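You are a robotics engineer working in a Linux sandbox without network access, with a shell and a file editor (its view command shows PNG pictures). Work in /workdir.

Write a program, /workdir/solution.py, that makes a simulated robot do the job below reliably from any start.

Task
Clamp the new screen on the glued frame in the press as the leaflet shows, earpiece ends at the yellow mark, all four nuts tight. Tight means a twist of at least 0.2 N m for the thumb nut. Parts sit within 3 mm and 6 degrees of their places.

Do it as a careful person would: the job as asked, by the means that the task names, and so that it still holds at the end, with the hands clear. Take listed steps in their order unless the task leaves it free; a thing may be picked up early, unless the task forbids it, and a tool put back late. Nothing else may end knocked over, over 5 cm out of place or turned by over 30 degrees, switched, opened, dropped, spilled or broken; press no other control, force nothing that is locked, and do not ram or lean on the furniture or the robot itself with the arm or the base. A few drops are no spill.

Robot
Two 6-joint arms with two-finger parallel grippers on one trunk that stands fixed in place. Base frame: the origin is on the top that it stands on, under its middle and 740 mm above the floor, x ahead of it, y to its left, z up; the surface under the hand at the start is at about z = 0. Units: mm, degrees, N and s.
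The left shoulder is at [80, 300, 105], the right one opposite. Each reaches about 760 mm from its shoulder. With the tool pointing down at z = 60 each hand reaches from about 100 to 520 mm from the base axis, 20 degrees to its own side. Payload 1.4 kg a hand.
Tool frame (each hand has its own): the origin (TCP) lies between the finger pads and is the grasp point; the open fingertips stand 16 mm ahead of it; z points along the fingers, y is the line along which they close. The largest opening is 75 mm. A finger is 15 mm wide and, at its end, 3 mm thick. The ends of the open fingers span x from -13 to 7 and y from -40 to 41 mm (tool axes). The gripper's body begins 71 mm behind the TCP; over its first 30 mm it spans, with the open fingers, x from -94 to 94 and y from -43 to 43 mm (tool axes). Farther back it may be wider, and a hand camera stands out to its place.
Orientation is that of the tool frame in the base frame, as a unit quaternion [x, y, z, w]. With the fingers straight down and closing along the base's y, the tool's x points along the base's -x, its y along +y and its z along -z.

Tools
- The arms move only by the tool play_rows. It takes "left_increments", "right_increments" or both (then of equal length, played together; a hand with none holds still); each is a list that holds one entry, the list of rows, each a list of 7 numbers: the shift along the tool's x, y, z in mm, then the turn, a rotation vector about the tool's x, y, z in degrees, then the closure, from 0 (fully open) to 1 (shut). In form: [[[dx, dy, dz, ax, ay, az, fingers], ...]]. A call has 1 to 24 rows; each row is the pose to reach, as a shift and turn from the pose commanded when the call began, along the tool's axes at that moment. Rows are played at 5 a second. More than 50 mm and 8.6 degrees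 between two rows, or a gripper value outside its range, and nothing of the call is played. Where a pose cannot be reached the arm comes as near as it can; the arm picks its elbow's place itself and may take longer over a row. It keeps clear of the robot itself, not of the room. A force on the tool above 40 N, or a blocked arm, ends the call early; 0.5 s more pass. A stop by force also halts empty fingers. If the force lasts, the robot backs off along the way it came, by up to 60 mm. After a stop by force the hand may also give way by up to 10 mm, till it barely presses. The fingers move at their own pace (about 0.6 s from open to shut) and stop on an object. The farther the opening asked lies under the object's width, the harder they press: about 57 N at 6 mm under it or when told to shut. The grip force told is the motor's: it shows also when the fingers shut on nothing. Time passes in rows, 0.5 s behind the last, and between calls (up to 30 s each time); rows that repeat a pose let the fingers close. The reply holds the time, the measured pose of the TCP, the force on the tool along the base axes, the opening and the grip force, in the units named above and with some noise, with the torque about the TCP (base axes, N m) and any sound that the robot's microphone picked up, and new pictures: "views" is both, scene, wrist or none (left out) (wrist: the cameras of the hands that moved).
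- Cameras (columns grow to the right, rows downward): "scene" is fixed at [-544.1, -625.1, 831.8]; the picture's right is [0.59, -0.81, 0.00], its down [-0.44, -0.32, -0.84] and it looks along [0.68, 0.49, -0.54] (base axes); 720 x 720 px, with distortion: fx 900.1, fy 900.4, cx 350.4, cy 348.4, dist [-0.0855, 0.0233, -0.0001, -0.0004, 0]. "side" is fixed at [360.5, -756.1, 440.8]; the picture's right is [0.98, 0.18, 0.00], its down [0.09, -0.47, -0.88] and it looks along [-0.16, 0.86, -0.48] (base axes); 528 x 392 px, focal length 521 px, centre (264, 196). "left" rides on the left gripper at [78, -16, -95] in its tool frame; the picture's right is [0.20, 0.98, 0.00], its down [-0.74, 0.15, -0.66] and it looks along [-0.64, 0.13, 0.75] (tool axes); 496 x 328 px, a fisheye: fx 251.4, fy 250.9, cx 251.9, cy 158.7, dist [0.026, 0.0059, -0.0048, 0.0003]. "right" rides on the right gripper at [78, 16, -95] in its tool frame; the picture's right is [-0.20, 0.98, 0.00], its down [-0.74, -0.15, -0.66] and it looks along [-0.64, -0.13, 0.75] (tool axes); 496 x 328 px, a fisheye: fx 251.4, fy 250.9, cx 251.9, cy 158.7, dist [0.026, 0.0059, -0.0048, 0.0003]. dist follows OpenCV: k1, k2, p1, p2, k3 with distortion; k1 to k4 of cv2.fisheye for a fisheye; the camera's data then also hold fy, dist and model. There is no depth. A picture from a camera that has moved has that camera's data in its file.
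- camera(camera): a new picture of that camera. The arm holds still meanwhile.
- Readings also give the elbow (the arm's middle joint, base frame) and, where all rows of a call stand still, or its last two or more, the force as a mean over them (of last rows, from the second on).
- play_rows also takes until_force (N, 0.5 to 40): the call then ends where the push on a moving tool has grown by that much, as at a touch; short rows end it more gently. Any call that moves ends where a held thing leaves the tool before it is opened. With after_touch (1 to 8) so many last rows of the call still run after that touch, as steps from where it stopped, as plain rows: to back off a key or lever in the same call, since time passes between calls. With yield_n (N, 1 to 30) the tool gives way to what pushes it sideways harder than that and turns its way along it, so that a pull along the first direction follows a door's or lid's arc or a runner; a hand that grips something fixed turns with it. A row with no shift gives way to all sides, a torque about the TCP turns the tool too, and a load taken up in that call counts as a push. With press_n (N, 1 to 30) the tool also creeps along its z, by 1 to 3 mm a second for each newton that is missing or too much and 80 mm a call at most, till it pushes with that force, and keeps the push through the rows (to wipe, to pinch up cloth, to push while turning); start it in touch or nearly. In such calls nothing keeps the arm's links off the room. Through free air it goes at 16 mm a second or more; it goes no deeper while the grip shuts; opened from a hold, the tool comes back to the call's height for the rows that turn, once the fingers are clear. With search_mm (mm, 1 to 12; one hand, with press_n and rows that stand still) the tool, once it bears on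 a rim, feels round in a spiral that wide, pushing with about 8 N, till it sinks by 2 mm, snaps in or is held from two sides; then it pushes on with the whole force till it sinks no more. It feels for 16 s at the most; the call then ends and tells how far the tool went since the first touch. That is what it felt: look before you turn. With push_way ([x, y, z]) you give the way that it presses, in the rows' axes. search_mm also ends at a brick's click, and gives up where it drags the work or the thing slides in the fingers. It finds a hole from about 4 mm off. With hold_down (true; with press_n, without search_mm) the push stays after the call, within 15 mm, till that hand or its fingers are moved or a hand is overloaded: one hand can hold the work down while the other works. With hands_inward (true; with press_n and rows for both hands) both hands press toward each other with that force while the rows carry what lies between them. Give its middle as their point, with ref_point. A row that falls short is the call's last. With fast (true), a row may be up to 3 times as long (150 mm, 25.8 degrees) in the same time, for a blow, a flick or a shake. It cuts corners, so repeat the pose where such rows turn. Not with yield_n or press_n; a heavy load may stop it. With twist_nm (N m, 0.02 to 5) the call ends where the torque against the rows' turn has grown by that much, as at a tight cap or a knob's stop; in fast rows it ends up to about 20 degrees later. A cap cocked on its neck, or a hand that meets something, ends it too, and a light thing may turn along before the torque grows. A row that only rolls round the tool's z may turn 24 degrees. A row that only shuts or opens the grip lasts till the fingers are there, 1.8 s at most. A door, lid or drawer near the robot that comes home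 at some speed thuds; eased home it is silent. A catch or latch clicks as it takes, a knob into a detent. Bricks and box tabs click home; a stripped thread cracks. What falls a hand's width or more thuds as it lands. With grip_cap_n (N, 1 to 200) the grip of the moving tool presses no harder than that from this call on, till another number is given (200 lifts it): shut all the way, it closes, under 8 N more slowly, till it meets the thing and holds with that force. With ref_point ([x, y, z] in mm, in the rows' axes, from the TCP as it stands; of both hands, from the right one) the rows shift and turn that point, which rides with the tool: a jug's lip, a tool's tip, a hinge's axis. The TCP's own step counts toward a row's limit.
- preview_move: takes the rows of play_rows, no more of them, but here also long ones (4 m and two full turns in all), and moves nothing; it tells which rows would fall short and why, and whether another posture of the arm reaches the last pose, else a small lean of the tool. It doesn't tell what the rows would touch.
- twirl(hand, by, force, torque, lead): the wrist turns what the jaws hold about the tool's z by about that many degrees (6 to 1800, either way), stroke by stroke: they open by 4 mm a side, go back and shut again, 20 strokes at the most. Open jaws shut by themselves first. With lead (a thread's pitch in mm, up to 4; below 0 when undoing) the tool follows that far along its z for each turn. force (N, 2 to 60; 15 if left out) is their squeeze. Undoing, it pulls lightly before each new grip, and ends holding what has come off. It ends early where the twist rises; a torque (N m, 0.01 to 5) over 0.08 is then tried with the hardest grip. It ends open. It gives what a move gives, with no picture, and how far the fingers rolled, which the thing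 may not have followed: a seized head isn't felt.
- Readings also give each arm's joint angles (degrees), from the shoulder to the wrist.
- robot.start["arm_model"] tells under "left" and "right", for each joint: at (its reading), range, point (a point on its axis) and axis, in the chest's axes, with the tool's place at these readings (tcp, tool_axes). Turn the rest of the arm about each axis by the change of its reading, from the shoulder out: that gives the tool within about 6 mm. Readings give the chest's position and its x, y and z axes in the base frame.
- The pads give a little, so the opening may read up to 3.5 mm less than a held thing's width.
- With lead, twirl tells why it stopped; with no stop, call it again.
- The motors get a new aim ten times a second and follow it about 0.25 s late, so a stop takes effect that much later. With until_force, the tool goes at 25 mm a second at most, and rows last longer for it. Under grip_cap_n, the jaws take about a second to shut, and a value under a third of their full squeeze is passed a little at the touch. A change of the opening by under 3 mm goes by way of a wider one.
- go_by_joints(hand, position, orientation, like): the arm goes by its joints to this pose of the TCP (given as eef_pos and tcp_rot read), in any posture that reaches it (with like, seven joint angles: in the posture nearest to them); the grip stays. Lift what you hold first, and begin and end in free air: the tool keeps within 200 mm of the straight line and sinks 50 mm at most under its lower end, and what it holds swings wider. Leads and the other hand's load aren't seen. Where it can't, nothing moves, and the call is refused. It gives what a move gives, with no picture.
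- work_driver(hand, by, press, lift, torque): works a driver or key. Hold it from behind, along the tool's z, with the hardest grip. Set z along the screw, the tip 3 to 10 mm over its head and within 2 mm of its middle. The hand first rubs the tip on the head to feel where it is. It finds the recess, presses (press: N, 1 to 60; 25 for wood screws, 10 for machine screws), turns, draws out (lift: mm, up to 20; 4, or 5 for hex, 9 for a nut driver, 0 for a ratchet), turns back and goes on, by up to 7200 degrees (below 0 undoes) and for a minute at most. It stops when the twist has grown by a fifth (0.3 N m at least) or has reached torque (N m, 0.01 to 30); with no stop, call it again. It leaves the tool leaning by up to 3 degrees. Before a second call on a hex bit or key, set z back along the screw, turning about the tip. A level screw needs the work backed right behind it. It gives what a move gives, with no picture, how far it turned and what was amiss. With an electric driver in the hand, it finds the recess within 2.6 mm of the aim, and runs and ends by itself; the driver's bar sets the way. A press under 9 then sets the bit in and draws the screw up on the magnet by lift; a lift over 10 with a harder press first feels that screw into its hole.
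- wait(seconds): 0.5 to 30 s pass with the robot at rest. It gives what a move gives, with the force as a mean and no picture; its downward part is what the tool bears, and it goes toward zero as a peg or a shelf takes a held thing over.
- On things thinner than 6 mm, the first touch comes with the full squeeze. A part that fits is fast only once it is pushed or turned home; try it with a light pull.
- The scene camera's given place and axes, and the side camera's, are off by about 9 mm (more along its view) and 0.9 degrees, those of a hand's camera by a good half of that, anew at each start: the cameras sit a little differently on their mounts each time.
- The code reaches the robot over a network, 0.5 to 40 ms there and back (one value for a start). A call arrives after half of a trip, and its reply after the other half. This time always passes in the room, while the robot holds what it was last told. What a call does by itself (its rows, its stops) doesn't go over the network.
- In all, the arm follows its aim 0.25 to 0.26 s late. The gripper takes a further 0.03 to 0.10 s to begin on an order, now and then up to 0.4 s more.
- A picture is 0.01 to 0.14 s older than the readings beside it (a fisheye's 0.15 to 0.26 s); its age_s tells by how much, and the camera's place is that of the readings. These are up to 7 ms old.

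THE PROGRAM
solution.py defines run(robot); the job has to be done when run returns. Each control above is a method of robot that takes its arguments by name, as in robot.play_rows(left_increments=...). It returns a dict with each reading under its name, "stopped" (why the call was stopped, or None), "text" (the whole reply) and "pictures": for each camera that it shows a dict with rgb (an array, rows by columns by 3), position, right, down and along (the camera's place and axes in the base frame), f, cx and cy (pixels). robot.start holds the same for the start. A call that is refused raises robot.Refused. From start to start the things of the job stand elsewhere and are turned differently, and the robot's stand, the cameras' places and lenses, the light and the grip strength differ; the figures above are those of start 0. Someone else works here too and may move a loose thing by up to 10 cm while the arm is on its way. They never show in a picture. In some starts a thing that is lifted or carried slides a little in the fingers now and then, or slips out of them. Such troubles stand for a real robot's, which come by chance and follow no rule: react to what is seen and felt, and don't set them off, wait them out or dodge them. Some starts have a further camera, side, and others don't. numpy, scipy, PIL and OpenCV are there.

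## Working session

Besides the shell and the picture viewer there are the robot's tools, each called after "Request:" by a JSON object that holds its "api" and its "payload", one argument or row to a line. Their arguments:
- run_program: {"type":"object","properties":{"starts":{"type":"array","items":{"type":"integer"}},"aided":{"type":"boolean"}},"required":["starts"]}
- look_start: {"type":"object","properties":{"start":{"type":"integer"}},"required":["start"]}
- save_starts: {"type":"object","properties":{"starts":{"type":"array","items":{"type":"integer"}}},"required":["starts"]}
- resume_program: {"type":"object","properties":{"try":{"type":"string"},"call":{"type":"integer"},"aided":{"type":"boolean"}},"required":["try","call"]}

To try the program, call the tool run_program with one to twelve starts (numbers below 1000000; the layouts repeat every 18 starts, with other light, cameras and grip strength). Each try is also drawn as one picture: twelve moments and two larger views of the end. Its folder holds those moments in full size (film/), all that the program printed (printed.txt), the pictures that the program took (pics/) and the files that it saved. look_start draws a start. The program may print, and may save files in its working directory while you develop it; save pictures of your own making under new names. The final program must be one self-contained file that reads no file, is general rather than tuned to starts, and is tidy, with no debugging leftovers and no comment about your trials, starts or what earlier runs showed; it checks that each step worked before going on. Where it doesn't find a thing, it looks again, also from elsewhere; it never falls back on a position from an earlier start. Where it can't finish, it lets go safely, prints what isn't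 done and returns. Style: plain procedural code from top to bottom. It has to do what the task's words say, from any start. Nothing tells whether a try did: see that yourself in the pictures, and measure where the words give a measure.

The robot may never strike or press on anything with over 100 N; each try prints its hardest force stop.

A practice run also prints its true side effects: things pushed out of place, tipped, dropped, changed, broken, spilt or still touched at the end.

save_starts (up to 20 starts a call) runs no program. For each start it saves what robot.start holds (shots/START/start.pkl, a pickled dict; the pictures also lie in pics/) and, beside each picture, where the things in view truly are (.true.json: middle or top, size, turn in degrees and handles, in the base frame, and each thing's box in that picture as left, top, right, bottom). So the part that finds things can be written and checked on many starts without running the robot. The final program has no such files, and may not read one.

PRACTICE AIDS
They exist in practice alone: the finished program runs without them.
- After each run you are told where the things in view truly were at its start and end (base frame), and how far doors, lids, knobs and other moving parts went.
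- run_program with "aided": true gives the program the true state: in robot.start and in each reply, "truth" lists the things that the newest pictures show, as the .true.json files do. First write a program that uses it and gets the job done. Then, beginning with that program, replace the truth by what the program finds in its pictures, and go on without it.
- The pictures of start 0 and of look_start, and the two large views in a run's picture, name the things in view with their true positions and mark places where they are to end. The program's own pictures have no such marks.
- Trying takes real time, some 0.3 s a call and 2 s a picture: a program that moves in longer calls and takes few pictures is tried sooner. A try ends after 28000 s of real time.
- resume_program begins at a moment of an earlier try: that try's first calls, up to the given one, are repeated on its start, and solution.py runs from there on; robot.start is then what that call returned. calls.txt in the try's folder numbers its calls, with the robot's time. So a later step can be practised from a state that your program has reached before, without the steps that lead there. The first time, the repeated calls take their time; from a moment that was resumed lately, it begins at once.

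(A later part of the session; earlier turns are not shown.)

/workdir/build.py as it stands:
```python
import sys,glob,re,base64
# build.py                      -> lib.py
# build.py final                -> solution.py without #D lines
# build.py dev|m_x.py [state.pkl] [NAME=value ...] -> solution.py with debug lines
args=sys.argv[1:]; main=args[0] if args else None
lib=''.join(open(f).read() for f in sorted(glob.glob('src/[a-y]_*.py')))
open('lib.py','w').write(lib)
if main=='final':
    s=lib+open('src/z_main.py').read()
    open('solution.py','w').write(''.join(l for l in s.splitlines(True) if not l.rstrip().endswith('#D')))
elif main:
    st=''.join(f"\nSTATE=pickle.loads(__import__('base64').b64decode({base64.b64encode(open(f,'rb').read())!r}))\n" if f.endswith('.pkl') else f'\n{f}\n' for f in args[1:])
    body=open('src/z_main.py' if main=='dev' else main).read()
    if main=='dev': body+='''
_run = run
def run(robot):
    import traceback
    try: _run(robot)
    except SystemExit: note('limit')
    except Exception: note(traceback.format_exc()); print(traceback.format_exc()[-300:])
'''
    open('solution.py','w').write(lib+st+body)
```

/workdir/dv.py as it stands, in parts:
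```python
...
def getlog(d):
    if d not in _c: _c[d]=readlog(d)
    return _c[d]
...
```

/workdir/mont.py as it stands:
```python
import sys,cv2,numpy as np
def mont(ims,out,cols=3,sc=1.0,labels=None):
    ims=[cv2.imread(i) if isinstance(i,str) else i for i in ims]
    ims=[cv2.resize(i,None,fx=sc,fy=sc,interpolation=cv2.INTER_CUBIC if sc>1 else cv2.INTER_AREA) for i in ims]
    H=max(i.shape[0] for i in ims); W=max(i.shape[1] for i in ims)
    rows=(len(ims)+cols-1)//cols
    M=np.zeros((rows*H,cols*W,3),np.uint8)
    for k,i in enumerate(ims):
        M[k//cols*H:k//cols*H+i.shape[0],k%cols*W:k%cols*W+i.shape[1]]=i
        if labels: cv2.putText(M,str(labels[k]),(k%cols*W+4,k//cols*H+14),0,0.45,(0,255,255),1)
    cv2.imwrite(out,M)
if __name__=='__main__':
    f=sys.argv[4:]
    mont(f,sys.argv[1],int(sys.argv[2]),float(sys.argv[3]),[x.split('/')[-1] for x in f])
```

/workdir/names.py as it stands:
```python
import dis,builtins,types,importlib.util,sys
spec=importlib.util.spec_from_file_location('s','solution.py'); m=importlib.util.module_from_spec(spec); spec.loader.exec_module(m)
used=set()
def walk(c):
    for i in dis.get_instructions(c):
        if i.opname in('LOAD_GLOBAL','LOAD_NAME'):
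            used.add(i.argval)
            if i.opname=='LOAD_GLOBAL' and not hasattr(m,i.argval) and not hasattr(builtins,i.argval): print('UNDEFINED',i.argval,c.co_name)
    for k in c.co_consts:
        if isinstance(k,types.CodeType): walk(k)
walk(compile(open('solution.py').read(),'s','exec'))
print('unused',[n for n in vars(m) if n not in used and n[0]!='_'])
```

Request:
{"api": "run_program", "payload": {
  "starts": [13,31,4],
  "aided": true
}}

```text
start 13: the program ran to its end; ended at 200 s after 102 calls; force stops 0; side effects: none; picture: runs/034_start13/film.png
truly, at the start (base frame, mm): bed pad middle [480.0, 305.0, 18.0], turned -90.0 degrees; glued frame middle [390.0, 305.0, 19.0], turned -90.0 degrees; new screen middle [300.0, 305.0, 17.0], turned -90.0 degrees; pressure plate middle [478.0, -115.0, 14.0], turned -90.0 degrees; stop peg middle [122.0, -45.0, 17.0], turned -117.0 degrees; stop peg middle [190.0, 42.0, 17.0], turned 169.0 degrees; stop peg middle [514.0, 122.0, 25.0], turned 138.0 degrees; stop peg middle [420.0, -26.0, 26.0], turned 97.0 degrees; stop peg middle [311.0, -68.0, 25.0], turned 61.0 degrees; stop peg middle [206.0, -47.0, 17.0], turned 92.0 degrees; clamp bar middle [333.0, 408.0, 13.0], turned 101.0 degrees; clamp bar middle [390.0, 455.0, 13.0], turned -90.0 degrees; nylon spacer middle [511.0, -238.0, 13.0], turned -130.0 degrees; nylon spacer middle [369.0, -273.0, 13.0], turned -135.0 degrees; nylon spacer middle [470.0, -326.0, 5.0], turned -130.0 degrees; nylon spacer middle [257.0, -347.0, 5.0], turned -112.0 degrees
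truly, at the end (base frame, mm): bed pad middle [480.0, 305.0, 18.0], turned -90.0 degrees; glued frame middle [390.0, 305.0, 19.0], turned -90.0 degrees; new screen middle [300.0, 305.0, 17.0], turned -90.0 degrees; pressure plate middle [478.0, -115.0, 14.0], turned -90.0 degrees; stop peg middle [390.0, 31.0, 31.0], turned -63.0 degrees; stop peg middle [190.0, 42.0, 17.0], turned 169.0 degrees; stop peg middle [514.0, 122.0, 25.0], turned 138.0 degrees; stop peg middle [390.0, 169.0, 31.0], turned 29.0 degrees; stop peg middle [311.0, -68.0, 25.0], turned 61.0 degrees; stop peg middle [206.0, -47.0, 17.0], turned 92.0 degrees; clamp bar middle [333.0, 408.0, 13.0], turned 100.0 degrees; clamp bar middle [390.0, 455.0, 13.0], turned -90.0 degrees; nylon spacer middle [511.0, -238.0, 13.0], turned -131.0 degrees; nylon spacer middle [369.0, -273.0, 13.0], turned -135.0 degrees; nylon spacer middle [470.0, -326.0, 5.0], turned -130.0 degrees; nylon spacer middle [257.0, -347.0, 5.0], turned -112.0 degrees

start 31: the program ran to its end; ended at 203 s after 102 calls; force stops 0; side effects: none; picture: runs/034_start31/film.png
truly, at the start (base frame, mm): bed pad middle [480.0, 305.0, 18.0], turned -90.0 degrees; glued frame middle [390.0, 305.0, 19.0], turned -90.0 degrees; new screen middle [300.0, 305.0, 17.0], turned -90.0 degrees; pressure plate middle [478.0, -115.0, 14.0], turned -90.0 degrees; stop peg middle [122.0, -45.0, 17.0], turned -117.0 degrees; stop peg middle [190.0, 42.0, 17.0], turned 169.0 degrees; stop peg middle [514.0, 122.0, 25.0], turned 138.0 degrees; stop peg middle [420.0, -26.0, 26.0], turned 97.0 degrees; stop peg middle [311.0, -68.0, 25.0], turned 61.0 degrees; stop peg middle [206.0, -47.0, 17.0], turned 92.0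 degrees; clamp bar middle [333.0, 408.0, 13.0], turned 101.0 degrees; clamp bar middle [390.0, 455.0, 13.0], turned -90.0 degrees; nylon spacer middle [511.0, -238.0, 13.0], turned -130.0 degrees; nylon spacer middle [369.0, -273.0, 13.0], turned -135.0 degrees; nylon spacer middle [470.0, -326.0, 5.0], turned -130.0 degrees; nylon spacer middle [257.0, -347.0, 5.0], turned -112.0 degrees
truly, at the end (base frame, mm): bed pad middle [480.0, 305.0, 18.0], turned -90.0 degrees; glued frame middle [390.0, 305.0, 19.0], turned -90.0 degrees; new screen middle [300.0, 305.0, 17.0], turned -90.0 degrees; pressure plate middle [478.0, -115.0, 14.0], turned -90.0 degrees; stop peg middle [122.0, -45.0, 17.0], turned -117.0 degrees; stop peg middle [355.0, 48.0, 31.0], turned -35.0 degrees; stop peg middle [514.0, 122.0, 25.0], turned 138.0 degrees; stop peg middle [390.0, 169.0, 31.0], turned 29.0 degrees; stop peg middle [311.0, -68.0, 25.0], turned 61.0 degrees; stop peg middle [206.0, -47.0, 17.0], turned 92.0 degrees; clamp bar middle [333.0, 408.0, 13.0], turned 100.0 degrees; clamp bar middle [390.0, 455.0, 13.0], turned -90.0 degrees; nylon spacer middle [511.0, -238.0, 13.0], turned -130.0 degrees; nylon spacer middle [369.0, -273.0, 13.0], turned -135.0 degrees; nylon spacer middle [470.0, -326.0, 5.0], turned -130.0 degrees; nylon spacer middle [257.0, -347.0, 5.0], turned -112.0 degrees

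start 4: the program ran to its end; ended at 267 s after 122 calls; force stops 0; side effects: none; picture: runs/034_start4/film.png
truly, at the start (base frame, mm): bed pad middle [430.0, 355.0, 18.0], turned -90.0 degrees; glued frame middle [340.0, 355.0, 19.0], turned -90.0 degrees; new screen middle [250.0, 355.0, 17.0], turned -90.0 degrees; pressure plate middle [435.0, -241.0, 13.0], turned 105.0 degrees; stop peg middle [68.0, -170.0, 17.0], turned 61.0 degrees; stop peg middle [167.0, 162.0, 17.0], turned -94.0 degrees; stop peg middle [180.0, 49.0, 6.0], turned 84.0 degrees; stop peg middle [191.0, -42.0, 17.0], turned 121.0 degrees; stop peg middle [348.0, -276.0, 17.0], turned -39.0 degrees; stop peg middle [132.0, -47.0, 17.0], turned -40.0 degrees; clamp bar middle [340.0, 455.0, 13.0], turned -90.0 degrees; clamp bar middle [340.0, 505.0, 13.0], turned -90.0 degrees; nylon spacer middle [196.0, -220.0, 5.0], turned 94.0 degrees; nylon spacer middle [327.0, 29.0, 13.0], turned -90.0 degrees; nylon spacer middle [193.0, -147.0, 7.0], turned 95.0 degrees; nylon spacer middle [258.0, -172.0, 13.0], turned -7.0 degrees
truly, at the end (base frame, mm): bed pad middle [430.0, 355.0, 18.0], turned -90.0 degrees; glued frame middle [340.0, 355.0, 19.0], turned -90.0 degrees; new screen middle [250.0, 355.0, 17.0], turned -90.0 degrees; pressure plate middle [435.0, -241.0, 13.0], turned 105.0 degrees; stop peg middle [68.0, -170.0, 17.0], turned 61.0 degrees; stop peg middle [340.0, 219.0, 31.0], turned 151.0 degrees; stop peg middle [305.0, 98.0, 31.0], turned -51.0 degrees; stop peg middle [191.0, -42.0, 17.0], turned 121.0 degrees; stop peg middle [348.0, -276.0, 17.0], turned -39.0 degrees; stop peg middle [132.0, -47.0, 17.0], turned -40.0 degrees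; clamp bar middle [340.0, 455.0, 13.0], turned -90.0 degrees; clamp bar middle [340.0, 505.0, 13.0], turned -90.0 degrees; nylon spacer middle [327.0, 29.0, 13.0], turned -90.0 degrees; nylon spacer middle [193.0, -147.0, 7.0], turned 95.0 degrees; thumb nut middle [148.0, 18.0, 7.0], turned -86.0 degrees; thumb nut middle [252.0, -101.0, 15.0], turned 8.0 degrees
```

```bash
cd /workdir; grep -h "gently\|  grip\|^stop" runs/034_*/notes.txt | cut -c1-120; python - <<'E'
from dv import *
L,P=getlog('034_start13'); k=[i for i,e in enumerate(L) if e['tag']=='play' and e['w']<13 and e['t']>90][0]
for e in [e for e in L[k-2:k+4] if e['tag']=='play']: print(e['t'],e['w'],[l for l in e['text'].splitlines() if 'left_grasp' in l or 'cap' in l])
E
python build.py final; python names.py; cp solution.py old/final_ctx13b.py; grep -n "#" solution.py | grep -v "# ------" | cut -c1-170
```

```text
stop peg left [  32.21 -124.73   30.  ] 1.0 True 1.19
  grip 10.7 [ 1.2 -1.2 -0.2] 32.0 tilt 14.0 True 0.76
stop peg left [-269.07 -144.85   22.  ] 1.0 True 0.8
  grip 10.7 [ 0.5  0.2 -0.5] 32.0 tilt 0.0 True 0.31
stop peg left [  32.15 -124.51   30.  ] 1.0 True 1.17
  grip 10.3 [-1.   1.5 -1.2] 32.0 tilt 14.0 True 0.78
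stop peg left [-200.5   -58.07   22.  ] 1.0 True 0.8
  grip 10.8 [1.5 0.7 0.6] 32.0 tilt 0.0 True 0.34
stop peg left [-166.73 -101.      6.01] 0.0 False 14.85
  gently 10.8 149.1
  grip 10.6 [-0.5  0.  -0.5] 32.0 tilt 21.0 False 14.32
stop peg left [ -80.27 -150.2    14.01] -0.02 True 3.21
  gently 11.1 191.3
  grip 10.4 [0.4 0.6 0.3] 32.0 tilt 48.0 True 2.68
stop peg left [-173.92   12.42   22.  ] 1.0 True 0.56
  grip 11.0 [-0.2  0.7  0.9] 32.0 tilt 7.0 True 0.13
128.2 31.7 ['left_grasp_force: 0.0']
130.3 31.7 ['left_grasp_force: 0.1']
131.7 10.7 ['left_grasp_force: 56.4']
133.2 10.7 ['left_grasp_force: 56.6']
133.9 10.7 ['left_grasp_force: 56.2']
unused ['run']
89:FRICTION_LAG = np.radians([0.25, 0.7, 0.65, 0.45, 0.42, 0.42])   # how far each joint trails its command
123:# The true tool differs from the reading by joint offsets (6), sag under weight (4), the place of the arm's foot (6)
124:# and the seat of the gripper (6). These are the sizes to expect.
178:# Edge of a finger as its hand's camera sees it (tool axes, y from the finger's inner face), and the difference
179:# between the finger nearer to the camera and the farther one.
352:    # Unknowns: the step of the pose, how far outward all edges seem to lie, and the shift of each picture.
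536:    least = np.repeat([0.7, 0.003], 3)   # the doubt that is left at best
616:    for earlier, turning in zip(rows[:, 3:6], rows[1:, 3:6]):   # a preview wants a turn to count on beyond 180 degrees
678:# A part's frame lies in the middle of its coloured body, z up, y along its length toward the earpiece end.
679:# body: its convex hull; solid: that with its stem; foot: the height of its frame over what it stands on; bores: its
680:# holes, as radius and centre; cue, edge: its colour and the cue for its outline; marks: what it looks like from
681:# above, as colour, points and weight.
717:KINDS = [PEG, PAD, FRAME, SCREEN, PLATE, BAR, SPACER, NUT]   # in the order of the leaflet
726:# What is known of the table: the leaflet's pose, and as records of kind and pose the loose parts, those in the press
727:# and those that a closer look did not bear out.
776:    pieces = (12.8 - 0.4 * ramp(abs(way[2]), 0.8, 1), -4, 4), (7, -10, -4)   # from straight above its ridges hardly show
822:    if kind is PEG:   # its stem is not red, which tells the way it points when it lies
862:        # Over a step it may lean: the lowest plane that clears the floor under it, for a few middles of weight.
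903:        if kind is NUT:   # at a wrong height it looks too large or too small, or seems to be sunk in the mat
918:    if kind is PEG and abs(fit.pose[2, 2]) < 0.5:   # it may lie the other way round
926:    if fit and fit.kind is SPACER:   # it may lie in the shade, and the white rails and rack can look much like it
1036:# A finger at depths along the tool's z: its back edge (x) and its thickness. Its front face is at x = 5.5.
1123:TIP_HEIGHT = {PEG: 4.0, PAD: 1.0, FRAME: 0.5, SCREEN: -1.0, NUT: -1.0}   # of the fingertips over a part's underside, if not 2 mm
1124:ENTRY = {PEG: 10, PAD: 24, FRAME: 18, SCREEN: 13, PLATE: 9, BAR: 26, SPACER: 16, NUT: 7}   # way from first touch to seat
1125:HELD_BIAS = {PEG: 0.8, FRAME: -0.35, SCREEN: 0.3, PLATE: 1.2, SPACER: 0.5, NUT: 0.65}   # nearer to the camera than it looks
1166:    # Which face is to be its top, and how near to that it is held; askew only so far that the jaws turn it back.
1183:    if kind is NUT and pose[2, 2] < -0.5:   # it lies on its back, and is to be turned over by way of its rim
1207:    if kind is NUT:   # it has to be turned clockwise from there
1286:    worth = 10 if part.kind is PEG else 4   # a peg that is set down may topple or roll
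1415:    if closure is not None and closure > arm.closure + 0.1:   # open fingers need more room beside the robot's body
1508:    if part.kind in LIGHT:   # the grasp tells their height better than the picture does
1561:    if kind.round and plan.cost > 2:   # met off its middle with the full squeeze, it would shoot away
1572:    if tool_pose(arm)[2, 3] < lifted[2, 3] - 6:   # it is heavy enough to bend the arm
1584:    for _ in range(3):   # the arm gives, so aim farther by what it fell short
1591:    shun(arm, plan.start, 4)   # should the part need another push, then rather a different one
1671:# The heights over its seat by which a flat part comes down. The fingertips that hold the screen must stay off the glue.
1681:    lead = FRICTION_LAG * np.sign(line[0] - above + 7e-4)   # a joint that hardly moves is always led the same way
1694:        for rehearsal in range(8):   # in the air, till a stroke runs true
1697:            if not rehearsal:   # only now is the play in the joints taken up as it will be in the stroke
1709:            if landing[2] > end + 3 or np.linalg.norm(lean) > 0.012:   # it has caught on a peg, and leans away from that
1723:    return height < (8 if arm.held.kind in (SPACER, BAR) else 3.5)   # these drop the rest of the way by themselves
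1733:    chance = 1 / (1 + ((spots - (spots @ lean)[..., None] * lean) ** 2).sum(2) / 3) ** 3   # less sure along the lean
1760:    expected = shift(0, 0, 5 * (kind is NUT)) @ goal   # a nut is at first only just on its thread
1841:NUT_TRAVEL = 5.6     # turns, and mm, from where a nut takes its thread to where it meets the spacer
1843:TIGHT = 0.42         # N m as read; of this the wrist's own friction is up to 0.1
1863:    nut, arm.held = arm.held, None   # should the arm stop now, the nut is to stay on its stud
1908:        if torques and (torques[-1] > TIGHT + 0.15 or sum(torques[-3:]) > 3 * TIGHT):   # a single reading is noisy
1952:PATIENCE = 4000   # s, after which no new step is begun
```

```bash
cd /workdir && python - <<'E'
from dv import *
L,P=getlog('034_start4')
for e in [e for e in L if e['tag']=='play' and 144<e['t']<156]: print(e['t'],e['w'],[l for l in e['text'].splitlines() if 'left_grasp' in l or 'cap' in l])
E
head -30 solution.py; tail -22 solution.py; awk 'length>140' solution.py | wc -l
```

```text
144.2 32.4 ['left_grasp_force: 0.1']
146.5 32.4 ['left_grasp_force: 0.0']
149.1 10.8 ['left_grasp_force: 20.4']
150.2 10.6 ['left_grasp_force: 46.6']
151.7 10.6 ['left_grasp_force: 46.6']
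152.5 10.6 ['left_grasp_force: 47.1']
"""Clamp a new screen on a glued frame in the screen press.

All work is done in the frame of the press: origin on the table under the middle of its base plate, y toward the
yellow mark, z up. Units are mm, radians (degrees where said), N and N m. Poses are 4 x 4 matrices.
"""
from contextlib import suppress
from itertools import product

import cv2
import numpy as np
from scipy.spatial.transform import Rotation


class Record:
    """A bundle of named values."""

    def __init__(self, **values):
        self.__dict__.update(values)


class Setback(Exception):
    """A step did not go as it should; the message says how."""


# ---------------------------------------------------------------- poses

UP = np.array([0.0, 0.0, 1.0])


def shift(*offset):
                rounds += 1
        except (Setback, robot.Refused, ValueError) as problem:
            print(f'Setback: {problem}.')
            setbacks.append(len(TABLE.placed))
            upset = True
    return False


def run(robot):
    try:
        prepare(robot)
    except (Setback, robot.Refused) as problem:
        print(f'Nothing is done: {problem}.')
        return
    done = assemble(robot)
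    for _ in range(3):
        with suppress(Setback, robot.Refused):
            free_hands(robot)
    missing = [f'{len(free_goals(kind))} x {kind.name}' for kind in KINDS if free_goals(kind)]
    if missing:
        print(f"Not in the press: {', '.join(missing)}.")
    print('The screen is clamped and all four nuts are tight.' if done else 'The nuts are not all tight.')
4
```

Request:
{"api": "run_program", "payload": {
  "starts": [114,115,116,117,118,119,120,121,122,123,124,125],
  "aided": false
}}

```text
start 114: the program ran to its end; ended at 2982 s after 1375 calls; force stops 0; side effects: none; picture: runs/035_start114/film.png
truly, at the start (base frame, mm): bed pad middle [480.0, 305.0, 18.0], turned -90.0 degrees; glued frame middle [390.0, 305.0, 19.0], turned -90.0 degrees; new screen middle [300.0, 305.0, 17.0], turned -90.0 degrees; pressure plate middle [494.0, -269.0, 14.0], turned -44.0 degrees; stop peg middle [208.0, 143.0, 17.0], turned -170.0 degrees; stop peg middle [263.0, -6.0, 25.0], turned -9.0 degrees; stop peg middle [297.0, -343.0, 17.0], turned 43.0 degrees; stop peg middle [334.0, -356.0, 17.0], turned -109.0 degrees; stop peg middle [406.0, -362.0, 17.0], turned 143.0 degrees; stop peg middle [375.0, -191.0, 25.0], turned -166.0 degrees; clamp bar middle [390.0, 405.0, 13.0], turned -90.0 degrees; clamp bar middle [390.0, 455.0, 13.0], turned -90.0 degrees; nylon spacer middle [257.0, 94.0, 13.0], turned -83.0 degrees; nylon spacer middle [180.0, -15.0, 5.0], turned 159.0 degrees; nylon spacer middle [511.0, 0.0, 13.0], turned -76.0 degrees; nylon spacer middle [215.0, -231.0, 5.0], turned -131.0 degrees
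truly, at the end (base frame, mm): bed pad middle [390.0, 100.0, 26.0], turned 90.0 degrees; glued frame middle [390.0, 101.0, 33.0], turned -90.0 degrees; new screen middle [390.0, 100.0, 36.0], turned -90.0 degrees; pressure plate middle [391.0, 102.0, 44.0], turned 90.0 degrees; stop peg middle [426.0, 153.0, 31.0], turned -67.0 degrees; stop peg middle [390.0, 170.0, 31.0], turned 124.0 degrees; stop peg middle [354.0, 48.0, 31.0], turned -100.0 degrees; stop peg middle [390.0, 32.0, 31.0], turned 147.0 degrees; stop peg middle [426.0, 49.0, 31.0], turned -69.0 degrees; stop peg middle [354.0, 153.0, 31.0], turned 155.0 degrees; clamp bar middle [390.0, 138.0, 55.0], turned 90.0 degrees; clamp bar middle [390.0, 62.0, 55.0], turned -90.0 degrees; nylon spacer middle [338.0, 139.0, 65.0], turned 14.0 degrees; nylon spacer middle [338.0, 63.0, 65.0], turned -45.0 degrees; nylon spacer middle [442.0, 139.0, 64.0], turned -88.0 degrees; nylon spacer middle [441.0, 62.0, 65.0], turned -34.0 degrees
Setback: the left arm did not get through: stopped in row 13 (left hand): the held thing left the tool; the commanded pose is now the measured one.
Setback: the stop peg is not where it was.
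Setback: the glued frame does not sit in its place.
Setback: the left arm did not get through: stopped in row 14 (left hand): the held thing left the tool; the commanded pose is now the measured one.
The screen is clamped and all four nuts are tight.

start 115: the program ran to its end; ended at 2605 s after 1329 calls; force stops 0; side effects: none; picture: runs/035_start115/film.png
truly, at the start (base frame, mm): bed pad middle [480.0, 255.0, 18.0], turned -90.0 degrees; glued frame middle [390.0, 255.0, 19.0], turned -90.0 degrees; new screen middle [300.0, 255.0, 17.0], turned -90.0 degrees; pressure plate middle [478.0, -165.0, 14.0], turned -90.0 degrees; stop peg middle [461.0, -255.0, 25.0], turned -133.0 degrees; stop peg middle [464.0, -326.0, 25.0], turned 133.0 degrees; stop peg middle [570.0, -246.0, 17.0], turned 56.0 degrees; stop peg middle [389.0, -293.0, 26.0], turned -24.0 degrees; stop peg middle [295.0, -288.0, 25.0], turned -89.0 degrees; clamp bar middle [434.0, 368.0, 13.0], turned 94.0 degrees; clamp bar middle [194.0, 263.0, 5.0], turned 147.0 degrees; nylon spacer middle [211.0, 113.0, 5.0], turned -124.0 degrees; nylon spacer middle [248.0, -293.0, 9.0], turned 12.0 degrees; nylon spacer middle [515.0, 24.0, 13.0], turned -33.0 degrees; nylon spacer middle [487.0, -292.0, 13.0], turned 3.0 degrees; thumb nut middle [365.0, -136.0, 15.0], turned -47.0 degrees
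truly, at the end (base frame, mm): bed pad middle [390.0, 50.0, 26.0], turned -90.0 degrees; glued frame middle [389.0, 51.0, 33.0], turned -90.0 degrees; new screen middle [389.0, 51.0, 36.0], turned -90.0 degrees; pressure plate middle [390.0, 51.0, 44.0], turned -90.0 degrees; stop peg middle [426.0, -2.0, 31.0], turned -81.0 degrees; stop peg middle [354.0, -2.0, 31.0], turned 59.0 degrees; stop peg middle [389.0, -19.0, 31.0], turned -75.0 degrees; stop peg middle [390.0, 119.0, 31.0], turned -131.0 degrees; clamp bar middle [389.0, 11.0, 55.0], turned 90.0 degrees; clamp bar middle [389.0, 88.0, 55.0], turned 90.0 degrees; nylon spacer middle [338.0, 88.0, 65.0], turned 15.0 degrees; nylon spacer middle [441.0, 12.0, 64.0], turned -57.0 degrees; nylon spacer middle [441.0, 89.0, 64.0], turned -37.0 degrees; thumb nut middle [442.0, 88.0, 76.0], turned -34.0 degrees; thumb nut middle [338.0, 88.0, 76.0], turned 14.0 degrees; thumb nut middle [338.0, 12.0, 76.0], turned -165.0 degrees
Setback: the right arm does not reach there.
Setback: the spacer does not sit in its place.
Setback: the spacer is not where it was.
The screen is clamped and all four nuts are tight.

start 116: the program ran to its end; ended at 3312 s after 1754 calls; force stops 0; side effects: none; picture: runs/035_start116/film.png
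truly, at the start (base frame, mm): bed pad middle [480.0, 305.0, 18.0], turned -90.0 degrees; glued frame middle [390.0, 305.0, 19.0], turned -90.0 degrees; new screen middle [300.0, 305.0, 17.0], turned -90.0 degrees; pressure plate middle [474.0, -106.0, 14.0], turned -100.0 degrees; stop peg middle [297.0, 192.0, 25.0], turned -145.0 degrees; stop peg middle [483.0, 27.0, 25.0], turned -146.0 degrees; stop peg middle [246.0, 114.0, 17.0], turned 23.0 degrees; stop peg middle [205.0, 107.0, 17.0], turned 16.0 degrees; stop peg middle [378.0, -78.0, 25.0], turned 1.0 degrees; stop peg middle [227.0, -309.0, 17.0], turned 165.0 degrees; clamp bar middle [390.0, 405.0, 13.0], turned -90.0 degrees; clamp bar middle [502.0, 457.0, 13.0], turned 75.0 degrees; nylon spacer middle [172.0, -216.0, 5.0], turned 37.0 degrees; nylon spacer middle [574.0, -180.0, 5.0], turned -50.0 degrees; nylon spacer middle [299.0, 79.0, 13.0], turned 158.0 degrees; nylon spacer middle [299.0, -3.0, 13.0], turned -176.0 degrees
truly, at the end (base frame, mm): bed pad middle [390.0, 100.0, 26.0], turned 90.0 degrees; glued frame middle [390.0, 101.0, 33.0], turned -90.0 degrees; new screen middle [390.0, 101.0, 36.0], turned -90.0 degrees; pressure plate middle [391.0, 101.0, 44.0], turned -90.0 degrees; stop peg middle [391.0, 169.0, 31.0], turned -168.0 degrees; stop peg middle [426.0, 152.0, 31.0], turned 171.0 degrees; stop peg middle [354.0, 49.0, 31.0], turned 161.0 degrees; stop peg middle [390.0, 31.0, 31.0], turned 135.0 degrees; stop peg middle [354.0, 152.0, 31.0], turned -126.0 degrees; stop peg middle [426.0, 48.0, 31.0], turned -72.0 degrees; clamp bar middle [390.0, 139.0, 55.0], turned -90.0 degrees; clamp bar middle [390.0, 62.0, 55.0], turned 89.0 degrees; nylon spacer middle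 [442.0, 61.0, 64.0], turned 139.0 degrees; nylon spacer middle [338.0, 62.0, 64.0], turned 25.0 degrees; nylon spacer middle [442.0, 138.0, 64.0], turned 42.0 degrees; nylon spacer middle [338.0, 139.0, 64.0], turned 166.0 degrees
Setback: the right arm did not get through: stopped in row 14 (right hand): the held thing left the tool; the commanded pose is now the measured one.
Setback: something is in the way of the left hand.
Setback: something is in the way of the left hand.
Setback: something is in the way of the left hand.
Setback: something is in the way of the left hand.
Setback: something is in the way of the left hand.
Setback: something is in the way of the left hand.
Setback: something is in the way of the left hand.
Setback: something is in the way of the left hand.
Setback: something is in the way of the left hand.
Setback: the left arm did not get through: stopped in row 5 (left hand): the held thing left the tool; the commanded pose is now the measured one.
The screen is clamped and all four nuts are tight.

start 117: the program ran to its end; ended at 2340 s after 1166 calls; force stops 0; side effects: none; picture: runs/035_start117/film.png
truly, at the start (base frame, mm): bed pad middle [480.0, 305.0, 18.0], turned -90.0 degrees; glued frame middle [390.0, 305.0, 19.0], turned -90.0 degrees; new screen middle [300.0, 305.0, 17.0], turned -90.0 degrees; pressure plate middle [478.0, -115.0, 14.0], turned -90.0 degrees; stop peg middle [239.0, 47.0, 8.0], turned 55.0 degrees; stop peg middle [499.0, 68.0, 25.0], turned 162.0 degrees; stop peg middle [191.0, 156.0, 17.0], turned 15.0 degrees; stop peg middle [605.0, -146.0, 17.0], turned 86.0 degrees; stop peg middle [189.0, -214.0, 17.0], turned 20.0 degrees; stop peg middle [210.0, -297.0, 17.0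], turned 132.0 degrees; clamp bar middle [390.0, 405.0, 13.0], turned -90.0 degrees; clamp bar middle [323.0, 484.0, 12.0], turned -97.0 degrees; nylon spacer middle [197.0, 6.0, 5.0], turned -35.0 degrees; nylon spacer middle [189.0, -54.0, 5.0], turned -155.0 degrees; nylon spacer middle [530.0, -308.0, 5.0], turned -93.0 degrees; nylon spacer middle [501.0, -212.0, 13.0], turned -141.0 degrees
truly, at the end (base frame, mm): bed pad middle [390.0, 100.0, 26.0], turned 90.0 degrees; glued frame middle [390.0, 101.0, 33.0], turned -90.0 degrees; new screen middle [390.0, 100.0, 36.0], turned -90.0 degrees; pressure plate middle [390.0, 100.0, 44.0], turned -90.0 degrees; stop peg middle [390.0, 31.0, 31.0], turned -36.0 degrees; stop peg middle [426.0, 152.0, 31.0], turned -176.0 degrees; stop peg middle [391.0, 169.0, 31.0], turned 92.0 degrees; stop peg middle [354.0, 152.0, 31.0], turned -109.0 degrees; stop peg middle [426.0, 49.0, 31.0], turned -16.0 degrees; stop peg middle [354.0, 49.0, 31.0], turned -11.0 degrees; clamp bar middle [390.0, 138.0, 55.0], turned -90.0 degrees; clamp bar middle [389.0, 62.0, 55.0], turned -90.0 degrees; nylon spacer middle [338.0, 139.0, 64.0], turned 146.0 degrees; nylon spacer middle [338.0, 62.0, 65.0], turned -106.0 degrees; nylon spacer middle [442.0, 138.0, 65.0], turned 9.0 degrees; nylon spacer middle [442.0, 61.0, 65.0], turned -87.0 degrees
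The screen is clamped and all four nuts are tight.

start 118: the program ran to its end; ended at 2328 s after 1201 calls; force stops 0; side effects: none; picture: runs/035_start118/film.png
truly, at the start (base frame, mm): bed pad middle [480.0, 155.0, 18.0], turned -90.0 degrees; glued frame middle [390.0, 155.0, 19.0], turned -90.0 degrees; new screen middle [300.0, 155.0, 17.0], turned -90.0 degrees; pressure plate middle [536.0, -347.0, 12.0], turned 85.0 degrees; stop peg middle [258.0, -347.0, 25.0], turned -96.0 degrees; stop peg middle [517.0, 71.0, 25.0], turned 161.0 degrees; stop peg middle [522.0, -207.0, 25.0], turned -29.0 degrees; stop peg middle [220.0, -39.0, 17.0], turned -129.0 degrees; stop peg middle [216.0, -71.0, 17.0], turned -139.0 degrees; stop peg middle [293.0, -183.0, 25.0], turned -15.0 degrees; clamp bar middle [390.0, 255.0, 13.0], turned -90.0 degrees; clamp bar middle [479.0, 321.0, 13.0], turned 75.0 degrees; nylon spacer middle [468.0, -487.0, 5.0], turned -143.0 degrees; nylon spacer middle [268.0, -80.0, 13.0], turned -86.0 degrees; nylon spacer middle [312.0, -229.0, 13.0], turned -38.0 degrees; nylon spacer middle [293.0, -323.0, 13.0], turned -37.0 degrees
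truly, at the end (base frame, mm): bed pad middle [389.0, -51.0, 26.0], turned -91.0 degrees; glued frame middle [389.0, -50.0, 33.0], turned -90.0 degrees; new screen middle [389.0, -50.0, 36.0], turned -90.0 degrees; pressure plate middle [390.0, -50.0, 44.0], turned 90.0 degrees; stop peg middle [390.0, -119.0, 31.0], turned -161.0 degrees; stop peg middle [354.0, 2.0, 31.0], turned 62.0 degrees; stop peg middle [390.0, 19.0, 31.0], turned -138.0 degrees; stop peg middle [426.0, 2.0, 31.0], turned -112.0 degrees; stop peg middle [354.0, -102.0, 31.0], turned 134.0 degrees; stop peg middle [425.0, -102.0, 31.0], turned -57.0 degrees; clamp bar middle [390.0, -12.0, 55.0], turned -91.0 degrees; clamp bar middle [390.0, -88.0, 55.0], turned 90.0 degrees; nylon spacer middle [443.0, -12.0, 64.0], turned -49.0 degrees; nylon spacer middle [338.0, -88.0, 65.0], turned -99.0 degrees; nylon spacer middle [441.0, -89.0, 65.0], turned -102.0 degrees; nylon spacer middle [338.0, -11.0, 65.0], turned -61.0 degrees
Setback: the thumb nut is not where it was.
The screen is clamped and all four nuts are tight.

start 119: the program ran to its end; ended at 2685 s after 1350 calls; force stops 0; side effects: none; picture: runs/035_start119/film.png
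truly, at the start (base frame, mm): bed pad middle [480.0, 205.0, 18.0], turned -90.0 degrees; glued frame middle [390.0, 205.0, 19.0], turned -90.0 degrees; new screen middle [300.0, 205.0, 17.0], turned -90.0 degrees; pressure plate middle [520.0, -302.0, 14.0], turned 134.0 degrees; stop peg middle [293.0, -226.0, 25.0], turned -79.0 degrees; stop peg middle [383.0, -461.0, 17.0], turned -120.0 degrees; stop peg middle [192.0, -371.0, 17.0], turned -50.0 degrees; stop peg middle [503.0, -180.0, 25.0], turned -25.0 degrees; stop peg middle [293.0, -315.0, 25.0], turned 15.0 degrees; stop peg middle [364.0, -355.0, 25.0], turned 167.0 degrees; clamp bar middle [199.0, 47.0, 5.0], turned 5.0 degrees; clamp bar middle [299.0, 367.0, 13.0], turned -109.0 degrees; nylon spacer middle [482.0, 14.0, 13.0], turned -56.0 degrees; nylon spacer middle [209.0, -81.0, 5.0], turned -98.0 degrees; nylon spacer middle [269.0, -271.0, 13.0], turned 24.0 degrees; nylon spacer middle [255.0, -408.0, 5.0], turned -20.0 degrees
truly, at the end (base frame, mm): bed pad middle [390.0, 0.0, 26.0], turned -91.0 degrees; glued frame middle [391.0, 1.0, 33.0], turned -91.0 degrees; new screen middle [390.0, 0.0, 36.0], turned -90.0 degrees; pressure plate middle [390.0, 0.0, 44.0], turned -90.0 degrees; stop peg middle [354.0, -52.0, 31.0], turned -169.0 degrees; stop peg middle [354.0, 52.0, 31.0], turned -132.0 degrees; stop peg middle [426.0, -52.0, 31.0], turned 98.0 degrees; stop peg middle [426.0, 52.0, 31.0], turned -56.0 degrees; stop peg middle [390.0, -69.0, 31.0], turned -10.0 degrees; stop peg middle [390.0, 69.0, 31.0], turned -12.0 degrees; clamp bar middle [390.0, -38.0, 55.0], turned -90.0 degrees; clamp bar middle [390.0, 38.0, 55.0], turned -91.0 degrees; nylon spacer middle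 [442.0, 38.0, 64.0], turned -90.0 degrees; nylon spacer middle [339.0, 39.0, 65.0], turned 58.0 degrees; nylon spacer middle [339.0, -38.0, 65.0], turned -39.0 degrees; nylon spacer middle [442.0, -39.0, 64.0], turned 100.0 degrees
Setback: the fingers missed the spacer.
Setback: the spacer does not sit in its place.
The screen is clamped and all four nuts are tight.

start 120: the program ran to its end; ended at 2401 s after 1261 calls; force stops 0; side effects: none; picture: runs/035_start120/film.png
truly, at the start (base frame, mm): bed pad middle [480.0, 305.0, 18.0], turned -90.0 degrees; glued frame middle [390.0, 305.0, 19.0], turned -90.0 degrees; new screen middle [300.0, 305.0, 17.0], turned -90.0 degrees; pressure plate middle [497.0, -161.0, 14.0], turned 88.0 degrees; stop peg middle [300.0, -253.0, 25.0], turned 0.0 degrees; stop peg middle [457.0, -245.0, 25.0], turned 135.0 degrees; stop peg middle [356.0, -122.0, 25.0], turned -55.0 degrees; stop peg middle [223.0, 148.0, 17.0], turned 129.0 degrees; stop peg middle [439.0, -23.0, 25.0], turned -108.0 degrees; stop peg middle [196.0, -104.0, 17.0], turned 77.0 degrees; clamp bar middle [390.0, 405.0, 13.0], turned -90.0 degrees; clamp bar middle [390.0, 455.0, 13.0], turned -90.0 degrees; nylon spacer middle [205.0, -323.0, 5.0], turned -80.0 degrees; nylon spacer middle [126.0, -214.0, 5.0], turned -176.0 degrees; nylon spacer middle [433.0, -279.0, 13.0], turned 24.0 degrees; nylon spacer middle [284.0, 35.0, 13.0], turned -18.0 degrees
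truly, at the end (base frame, mm): bed pad middle [390.0, 100.0, 26.0], turned 90.0 degrees; glued frame middle [391.0, 101.0, 33.0], turned -90.0 degrees; new screen middle [391.0, 101.0, 36.0], turned -90.0 degrees; pressure plate middle [390.0, 100.0, 44.0], turned 90.0 degrees; stop peg middle [354.0, 49.0, 31.0], turned -169.0 degrees; stop peg middle [426.0, 48.0, 31.0], turned 168.0 degrees; stop peg middle [354.0, 152.0, 31.0], turned 146.0 degrees; stop peg middle [390.0, 169.0, 31.0], turned -146.0 degrees; stop peg middle [426.0, 152.0, 31.0], turned -79.0 degrees; stop peg middle [389.0, 31.0, 31.0], turned 101.0 degrees; clamp bar middle [390.0, 138.0, 55.0], turned -90.0 degrees; clamp bar middle [389.0, 63.0, 55.0], turned -90.0 degrees; nylon spacer middle [441.0, 62.0, 64.0], turned -116.0 degrees; nylon spacer middle [338.0, 62.0, 64.0], turned 103.0 degrees; nylon spacer middle [442.0, 138.0, 64.0], turned -17.0 degrees; nylon spacer middle [339.0, 139.0, 64.0], turned -15.0 degrees
Setback: the spacer is not where it was.
Setback: the spacer does not sit in its place.
The screen is clamped and all four nuts are tight.

start 121: the program ran to its end; ended at 2041 s after 1090 calls; force stops 0; side effects: none; picture: runs/035_start121/film.png
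truly, at the start (base frame, mm): bed pad middle [480.0, 305.0, 18.0], turned -90.0 degrees; glued frame middle [390.0, 305.0, 19.0], turned -90.0 degrees; new screen middle [300.0, 305.0, 17.0], turned -90.0 degrees; pressure plate middle [478.0, -115.0, 14.0], turned -90.0 degrees; stop peg middle [122.0, -45.0, 17.0], turned -117.0 degrees; stop peg middle [190.0, 42.0, 17.0], turned 169.0 degrees; stop peg middle [514.0, 122.0, 25.0], turned 138.0 degrees; stop peg middle [420.0, -26.0, 26.0], turned 97.0 degrees; stop peg middle [311.0, -68.0, 25.0], turned 61.0 degrees; stop peg middle [206.0, -47.0, 17.0], turned 92.0 degrees; clamp bar middle [333.0, 408.0, 13.0], turned 101.0 degrees; clamp bar middle [390.0, 455.0, 13.0], turned -90.0 degrees; nylon spacer middle [511.0, -238.0, 13.0], turned -130.0 degrees; nylon spacer middle [369.0, -273.0, 13.0], turned -135.0 degrees; nylon spacer middle [470.0, -326.0, 5.0], turned -130.0 degrees; nylon spacer middle [257.0, -347.0, 5.0], turned -112.0 degrees
truly, at the end (base frame, mm): bed pad middle [390.0, 99.0, 26.0], turned 90.0 degrees; glued frame middle [390.0, 100.0, 33.0], turned -90.0 degrees; new screen middle [390.0, 101.0, 36.0], turned -90.0 degrees; pressure plate middle [390.0, 100.0, 44.0], turned -90.0 degrees; stop peg middle [354.0, 152.0, 31.0], turned 26.0 degrees; stop peg middle [389.0, 31.0, 31.0], turned -57.0 degrees; stop peg middle [426.0, 152.0, 31.0], turned 101.0 degrees; stop peg middle [390.0, 169.0, 31.0], turned 35.0 degrees; stop peg middle [425.0, 49.0, 31.0], turned 81.0 degrees; stop peg middle [354.0, 48.0, 31.0], turned 149.0 degrees; clamp bar middle [390.0, 138.0, 55.0], turned 90.0 degrees; clamp bar middle [389.0, 62.0, 55.0], turned -90.0 degrees; nylon spacer middle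 [441.0, 139.0, 64.0], turned -98.0 degrees; nylon spacer middle [337.0, 63.0, 64.0], turned -64.0 degrees; nylon spacer middle [441.0, 62.0, 64.0], turned -93.0 degrees; nylon spacer middle [338.0, 139.0, 64.0], turned 64.0 degrees
The screen is clamped and all four nuts are tight.

start 122: the program ran to its end; ended at 2583 s after 1320 calls; force stops 0; side effects: none; picture: runs/035_start122/film.png
truly, at the start (base frame, mm): bed pad middle [430.0, 255.0, 18.0], turned -90.0 degrees; glued frame middle [340.0, 255.0, 19.0], turned -90.0 degrees; new screen middle [250.0, 255.0, 17.0], turned -90.0 degrees; pressure plate middle [495.0, -208.0, 12.0], turned 4.0 degrees; stop peg middle [282.0, -104.0, 25.0], turned 50.0 degrees; stop peg middle [198.0, -318.0, 17.0], turned 28.0 degrees; stop peg middle [147.0, -304.0, 17.0], turned 82.0 degrees; stop peg middle [154.0, -177.0, 17.0], turned -148.0 degrees; stop peg middle [410.0, -296.0, 25.0], turned -23.0 degrees; stop peg middle [108.0, -210.0, 17.0], turned 131.0 degrees; clamp bar middle [309.0, 347.0, 13.0], turned -94.0 degrees; clamp bar middle [152.0, 252.0, 5.0], turned -22.0 degrees; nylon spacer middle [156.0, 62.0, 5.0], turned -58.0 degrees; nylon spacer middle [411.0, -384.0, 5.0], turned 154.0 degrees; nylon spacer middle [286.0, -164.0, 13.0], turned -113.0 degrees; nylon spacer middle [325.0, -263.0, 13.0], turned 125.0 degrees
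truly, at the end (base frame, mm): bed pad middle [340.0, 51.0, 26.0], turned -90.0 degrees; glued frame middle [340.0, 51.0, 33.0], turned -90.0 degrees; new screen middle [340.0, 51.0, 36.0], turned -90.0 degrees; pressure plate middle [339.0, 49.0, 44.0], turned 90.0 degrees; stop peg middle [340.0, 119.0, 31.0], turned 58.0 degrees; stop peg middle [339.0, -19.0, 31.0], turned -18.0 degrees; stop peg middle [376.0, 101.0, 31.0], turned -79.0 degrees; stop peg middle [304.0, -2.0, 31.0], turned 100.0 degrees; stop peg middle [376.0, -2.0, 31.0], turned 34.0 degrees; stop peg middle [304.0, 102.0, 31.0], turned 169.0 degrees; clamp bar middle [340.0, 87.0, 55.0], turned -90.0 degrees; clamp bar middle [339.0, 12.0, 55.0], turned 89.0 degrees; nylon spacer middle [288.0, 88.0, 64.0], turned 145.0 degrees; nylon spacer middle [391.0, 87.0, 64.0], turned -128.0 degrees; nylon spacer middle [287.0, 12.0, 64.0], turned -84.0 degrees; nylon spacer middle [391.0, 12.0, 64.0], turned 156.0 degrees
Setback: the spacer is not where it was.
The screen is clamped and all four nuts are tight.

start 123: the program ran to its end; ended at 2382 s after 1261 calls; force stops 0; side effects: none; picture: runs/035_start123/film.png
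truly, at the start (base frame, mm): bed pad middle [430.0, 305.0, 18.0], turned -90.0 degrees; glued frame middle [340.0, 305.0, 19.0], turned -90.0 degrees; new screen middle [250.0, 305.0, 17.0], turned -90.0 degrees; pressure plate middle [476.0, -189.0, 14.0], turned 2.0 degrees; stop peg middle [155.0, 144.0, 17.0], turned -120.0 degrees; stop peg middle [355.0, -336.0, 17.0], turned 166.0 degrees; stop peg middle [245.0, -133.0, 25.0], turned 159.0 degrees; stop peg middle [301.0, -87.0, 25.0], turned -110.0 degrees; stop peg middle [470.0, 103.0, 25.0], turned -157.0 degrees; stop peg middle [354.0, -278.0, 25.0], turned -134.0 degrees; clamp bar middle [340.0, 405.0, 13.0], turned -90.0 degrees; clamp bar middle [340.0, 455.0, 13.0], turned -90.0 degrees; nylon spacer middle [145.0, -100.0, 5.0], turned 74.0 degrees; nylon spacer middle [300.0, -26.0, 13.0], turned -123.0 degrees; nylon spacer middle [410.0, -23.0, 13.0], turned 5.0 degrees; nylon spacer middle [155.0, -196.0, 5.0], turned -173.0 degrees
truly, at the end (base frame, mm): bed pad middle [340.0, 100.0, 26.0], turned 90.0 degrees; glued frame middle [340.0, 100.0, 33.0], turned -90.0 degrees; new screen middle [340.0, 100.0, 36.0], turned -90.0 degrees; pressure plate middle [340.0, 99.0, 44.0], turned 90.0 degrees; stop peg middle [304.0, 152.0, 31.0], turned 48.0 degrees; stop peg middle [376.0, 152.0, 31.0], turned -105.0 degrees; stop peg middle [304.0, 48.0, 31.0], turned 66.0 degrees; stop peg middle [376.0, 48.0, 31.0], turned -68.0 degrees; stop peg middle [340.0, 169.0, 31.0], turned 90.0 degrees; stop peg middle [339.0, 31.0, 31.0], turned -169.0 degrees; clamp bar middle [340.0, 62.0, 55.0], turned -91.0 degrees; clamp bar middle [339.0, 139.0, 55.0], turned -90.0 degrees; nylon spacer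 middle [288.0, 139.0, 64.0], turned 43.0 degrees; nylon spacer middle [288.0, 62.0, 64.0], turned -163.0 degrees; nylon spacer middle [392.0, 138.0, 64.0], turned 78.0 degrees; nylon spacer middle [391.0, 61.0, 64.0], turned -16.0 degrees
Setback: the thumb nut has slipped from the fingers.
Setback: the left arm did not get through: stopped in row 5 (left hand): the held thing left the tool; the commanded pose is now the measured one.
Setback: the thumb nut is not where it was.
The screen is clamped and all four nuts are tight.

start 124: the program ran to its end; ended at 2173 s after 1180 calls; force stops 0; side effects: none; picture: runs/035_start124/film.png
truly, at the start (base frame, mm): bed pad middle [480.0, 155.0, 18.0], turned -90.0 degrees; glued frame middle [390.0, 155.0, 19.0], turned -90.0 degrees; new screen middle [300.0, 155.0, 17.0], turned -90.0 degrees; pressure plate middle [478.0, -265.0, 14.0], turned -90.0 degrees; stop peg middle [442.0, -504.0, 17.0], turned 158.0 degrees; stop peg middle [549.0, -339.0, 17.0], turned 55.0 degrees; stop peg middle [347.0, -209.0, 25.0], turned 0.0 degrees; stop peg middle [398.0, -437.0, 17.0], turned 80.0 degrees; stop peg middle [495.0, -159.0, 25.0], turned -39.0 degrees; stop peg middle [206.0, -325.0, 17.0], turned 112.0 degrees; clamp bar middle [390.0, 255.0, 13.0], turned -90.0 degrees; clamp bar middle [390.0, 305.0, 13.0], turned -90.0 degrees; nylon spacer middle [508.0, -98.0, 13.0], turned 0.0 degrees; nylon spacer middle [294.0, 60.0, 13.0], turned 130.0 degrees; nylon spacer middle [306.0, -465.0, 5.0], turned 90.0 degrees; nylon spacer middle [511.0, -412.0, 13.0], turned 5.0 degrees
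truly, at the end (base frame, mm): bed pad middle [389.0, -51.0, 26.0], turned -91.0 degrees; glued frame middle [389.0, -52.0, 33.0], turned -90.0 degrees; new screen middle [389.0, -51.0, 36.0], turned -90.0 degrees; pressure plate middle [390.0, -49.0, 44.0], turned -90.0 degrees; stop peg middle [354.0, 2.0, 31.0], turned 150.0 degrees; stop peg middle [426.0, 2.0, 31.0], turned 16.0 degrees; stop peg middle [390.0, 19.0, 31.0], turned 89.0 degrees; stop peg middle [389.0, -119.0, 31.0], turned -169.0 degrees; stop peg middle [426.0, -102.0, 31.0], turned -12.0 degrees; stop peg middle [354.0, -102.0, 31.0], turned -52.0 degrees; clamp bar middle [389.0, -89.0, 55.0], turned -90.0 degrees; clamp bar middle [390.0, -13.0, 55.0], turned -90.0 degrees; nylon spacer middle [441.0, -12.0, 64.0], turned -61.0 degrees; nylon spacer middle [338.0, -13.0, 65.0], turned -71.0 degrees; nylon spacer middle [337.0, -89.0, 65.0], turned -109.0 degrees; nylon spacer middle [441.0, -89.0, 64.0], turned 87.0 degrees
The screen is clamped and all four nuts are tight.

start 125: the program ran to its end; ended at 2200 s after 1185 calls; force stops 0; side effects: none; picture: runs/035_start125/film.png
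truly, at the start (base frame, mm): bed pad middle [430.0, 155.0, 18.0], turned -90.0 degrees; glued frame middle [340.0, 155.0, 19.0], turned -90.0 degrees; new screen middle [250.0, 155.0, 17.0], turned -90.0 degrees; pressure plate middle [438.0, -345.0, 14.0], turned -134.0 degrees; stop peg middle [143.0, -10.0, 17.0], turned 120.0 degrees; stop peg middle [136.0, -323.0, 17.0], turned 120.0 degrees; stop peg middle [434.0, -175.0, 25.0], turned -47.0 degrees; stop peg middle [328.0, -485.0, 17.0], turned 73.0 degrees; stop peg middle [461.0, -249.0, 25.0], turned 112.0 degrees; stop peg middle [158.0, -382.0, 17.0], turned -154.0 degrees; clamp bar middle [340.0, 255.0, 13.0], turned -90.0 degrees; clamp bar middle [340.0, 305.0, 13.0], turned -90.0 degrees; nylon spacer middle [247.0, -117.0, 13.0], turned 145.0 degrees; nylon spacer middle [458.0, 5.0, 13.0], turned -126.0 degrees; nylon spacer middle [526.0, -475.0, 5.0], turned -25.0 degrees; nylon spacer middle [163.0, -231.0, 5.0], turned 34.0 degrees
truly, at the end (base frame, mm): bed pad middle [339.0, -51.0, 26.0], turned -90.0 degrees; glued frame middle [339.0, -51.0, 33.0], turned -90.0 degrees; new screen middle [340.0, -51.0, 36.0], turned -90.0 degrees; pressure plate middle [340.0, -50.0, 44.0], turned -90.0 degrees; stop peg middle [340.0, 19.0, 31.0], turned -111.0 degrees; stop peg middle [375.0, -102.0, 31.0], turned -131.0 degrees; stop peg middle [304.0, 2.0, 31.0], turned 123.0 degrees; stop peg middle [339.0, -119.0, 31.0], turned -169.0 degrees; stop peg middle [376.0, 2.0, 31.0], turned 130.0 degrees; stop peg middle [304.0, -102.0, 31.0], turned -132.0 degrees; clamp bar middle [340.0, -89.0, 55.0], turned -90.0 degrees; clamp bar middle [340.0, -12.0, 55.0], turned -90.0 degrees;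 nylon spacer middle [289.0, -12.0, 65.0], turned -123.0 degrees; nylon spacer middle [391.0, -12.0, 64.0], turned -86.0 degrees; nylon spacer middle [391.0, -89.0, 64.0], turned 92.0 degrees; nylon spacer middle [288.0, -88.0, 65.0], turned 13.0 degrees
Setback: the spacer is not where it was.
The screen is clamped and all four nuts are tight.
```

```bash
cd /workdir && cmp solution.py old/final_ctx13b.py && echo same_as_run && grep -n "#D\|pickle\|open(\|truth\|note(\|log(" solution.py | head; ls runs/035_start115 runs/035_start115/film; ls runs/035_start115/pics | tail -4; tail -5 runs/035_start115/calls.txt | cut -c1-200; cat runs/035_start116/printed.txt | cut -c1-160; python - <<'E'
from PIL import Image
import glob
for f in sorted(glob.glob('runs/035_start115/film/*'))[-3:]: print(f, Image.open(f).size)
print(Image.open('runs/035_start115/film.png').size)
E
```

```text
same_as_run
runs/035_start115:
calls.txt
film
film.png
pics
printed.txt
solution.py

runs/035_start115/film:
00_0s.png
01_50s.png
02_124s.png
03_249s.png
04_397s.png
05_627s.png
06_861s.png
07_1062s.png
08_1307s.png
09_1785s.png
10_2200s.png
11_2605s.png
878_left.json
878_left.png
946_left.json
946_left.png
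1325 2597.1 s play_rows
1326 2598.5 s play_rows
1327 2600.0 s play_rows
1328 2600.2 s preview_move
1329 2604.7 s play_rows
Setback: the right arm did not get through: stopped in row 14 (right hand): the held thing left the tool; the commanded pose is now the measured one.
Setback: something is in the way of the left hand.
Setback: something is in the way of the left hand.
Setback: something is in the way of the left hand.
Setback: something is in the way of the left hand.
Setback: something is in the way of the left hand.
Setback: something is in the way of the left hand.
Setback: something is in the way of the left hand.
Setback: something is in the way of the left hand.
Setback: something is in the way of the left hand.
Setback: the left arm did not get through: stopped in row 5 (left hand): the held thing left the tool; the commanded pose is now the measured one.
The screen is clamped and all four nuts are tight.
runs/035_start115/film/09_1785s.png (640, 400)
runs/035_start115/film/10_2200s.png (640, 400)
runs/035_start115/film/11_2605s.png (640, 400)
(1280, 1000)
```

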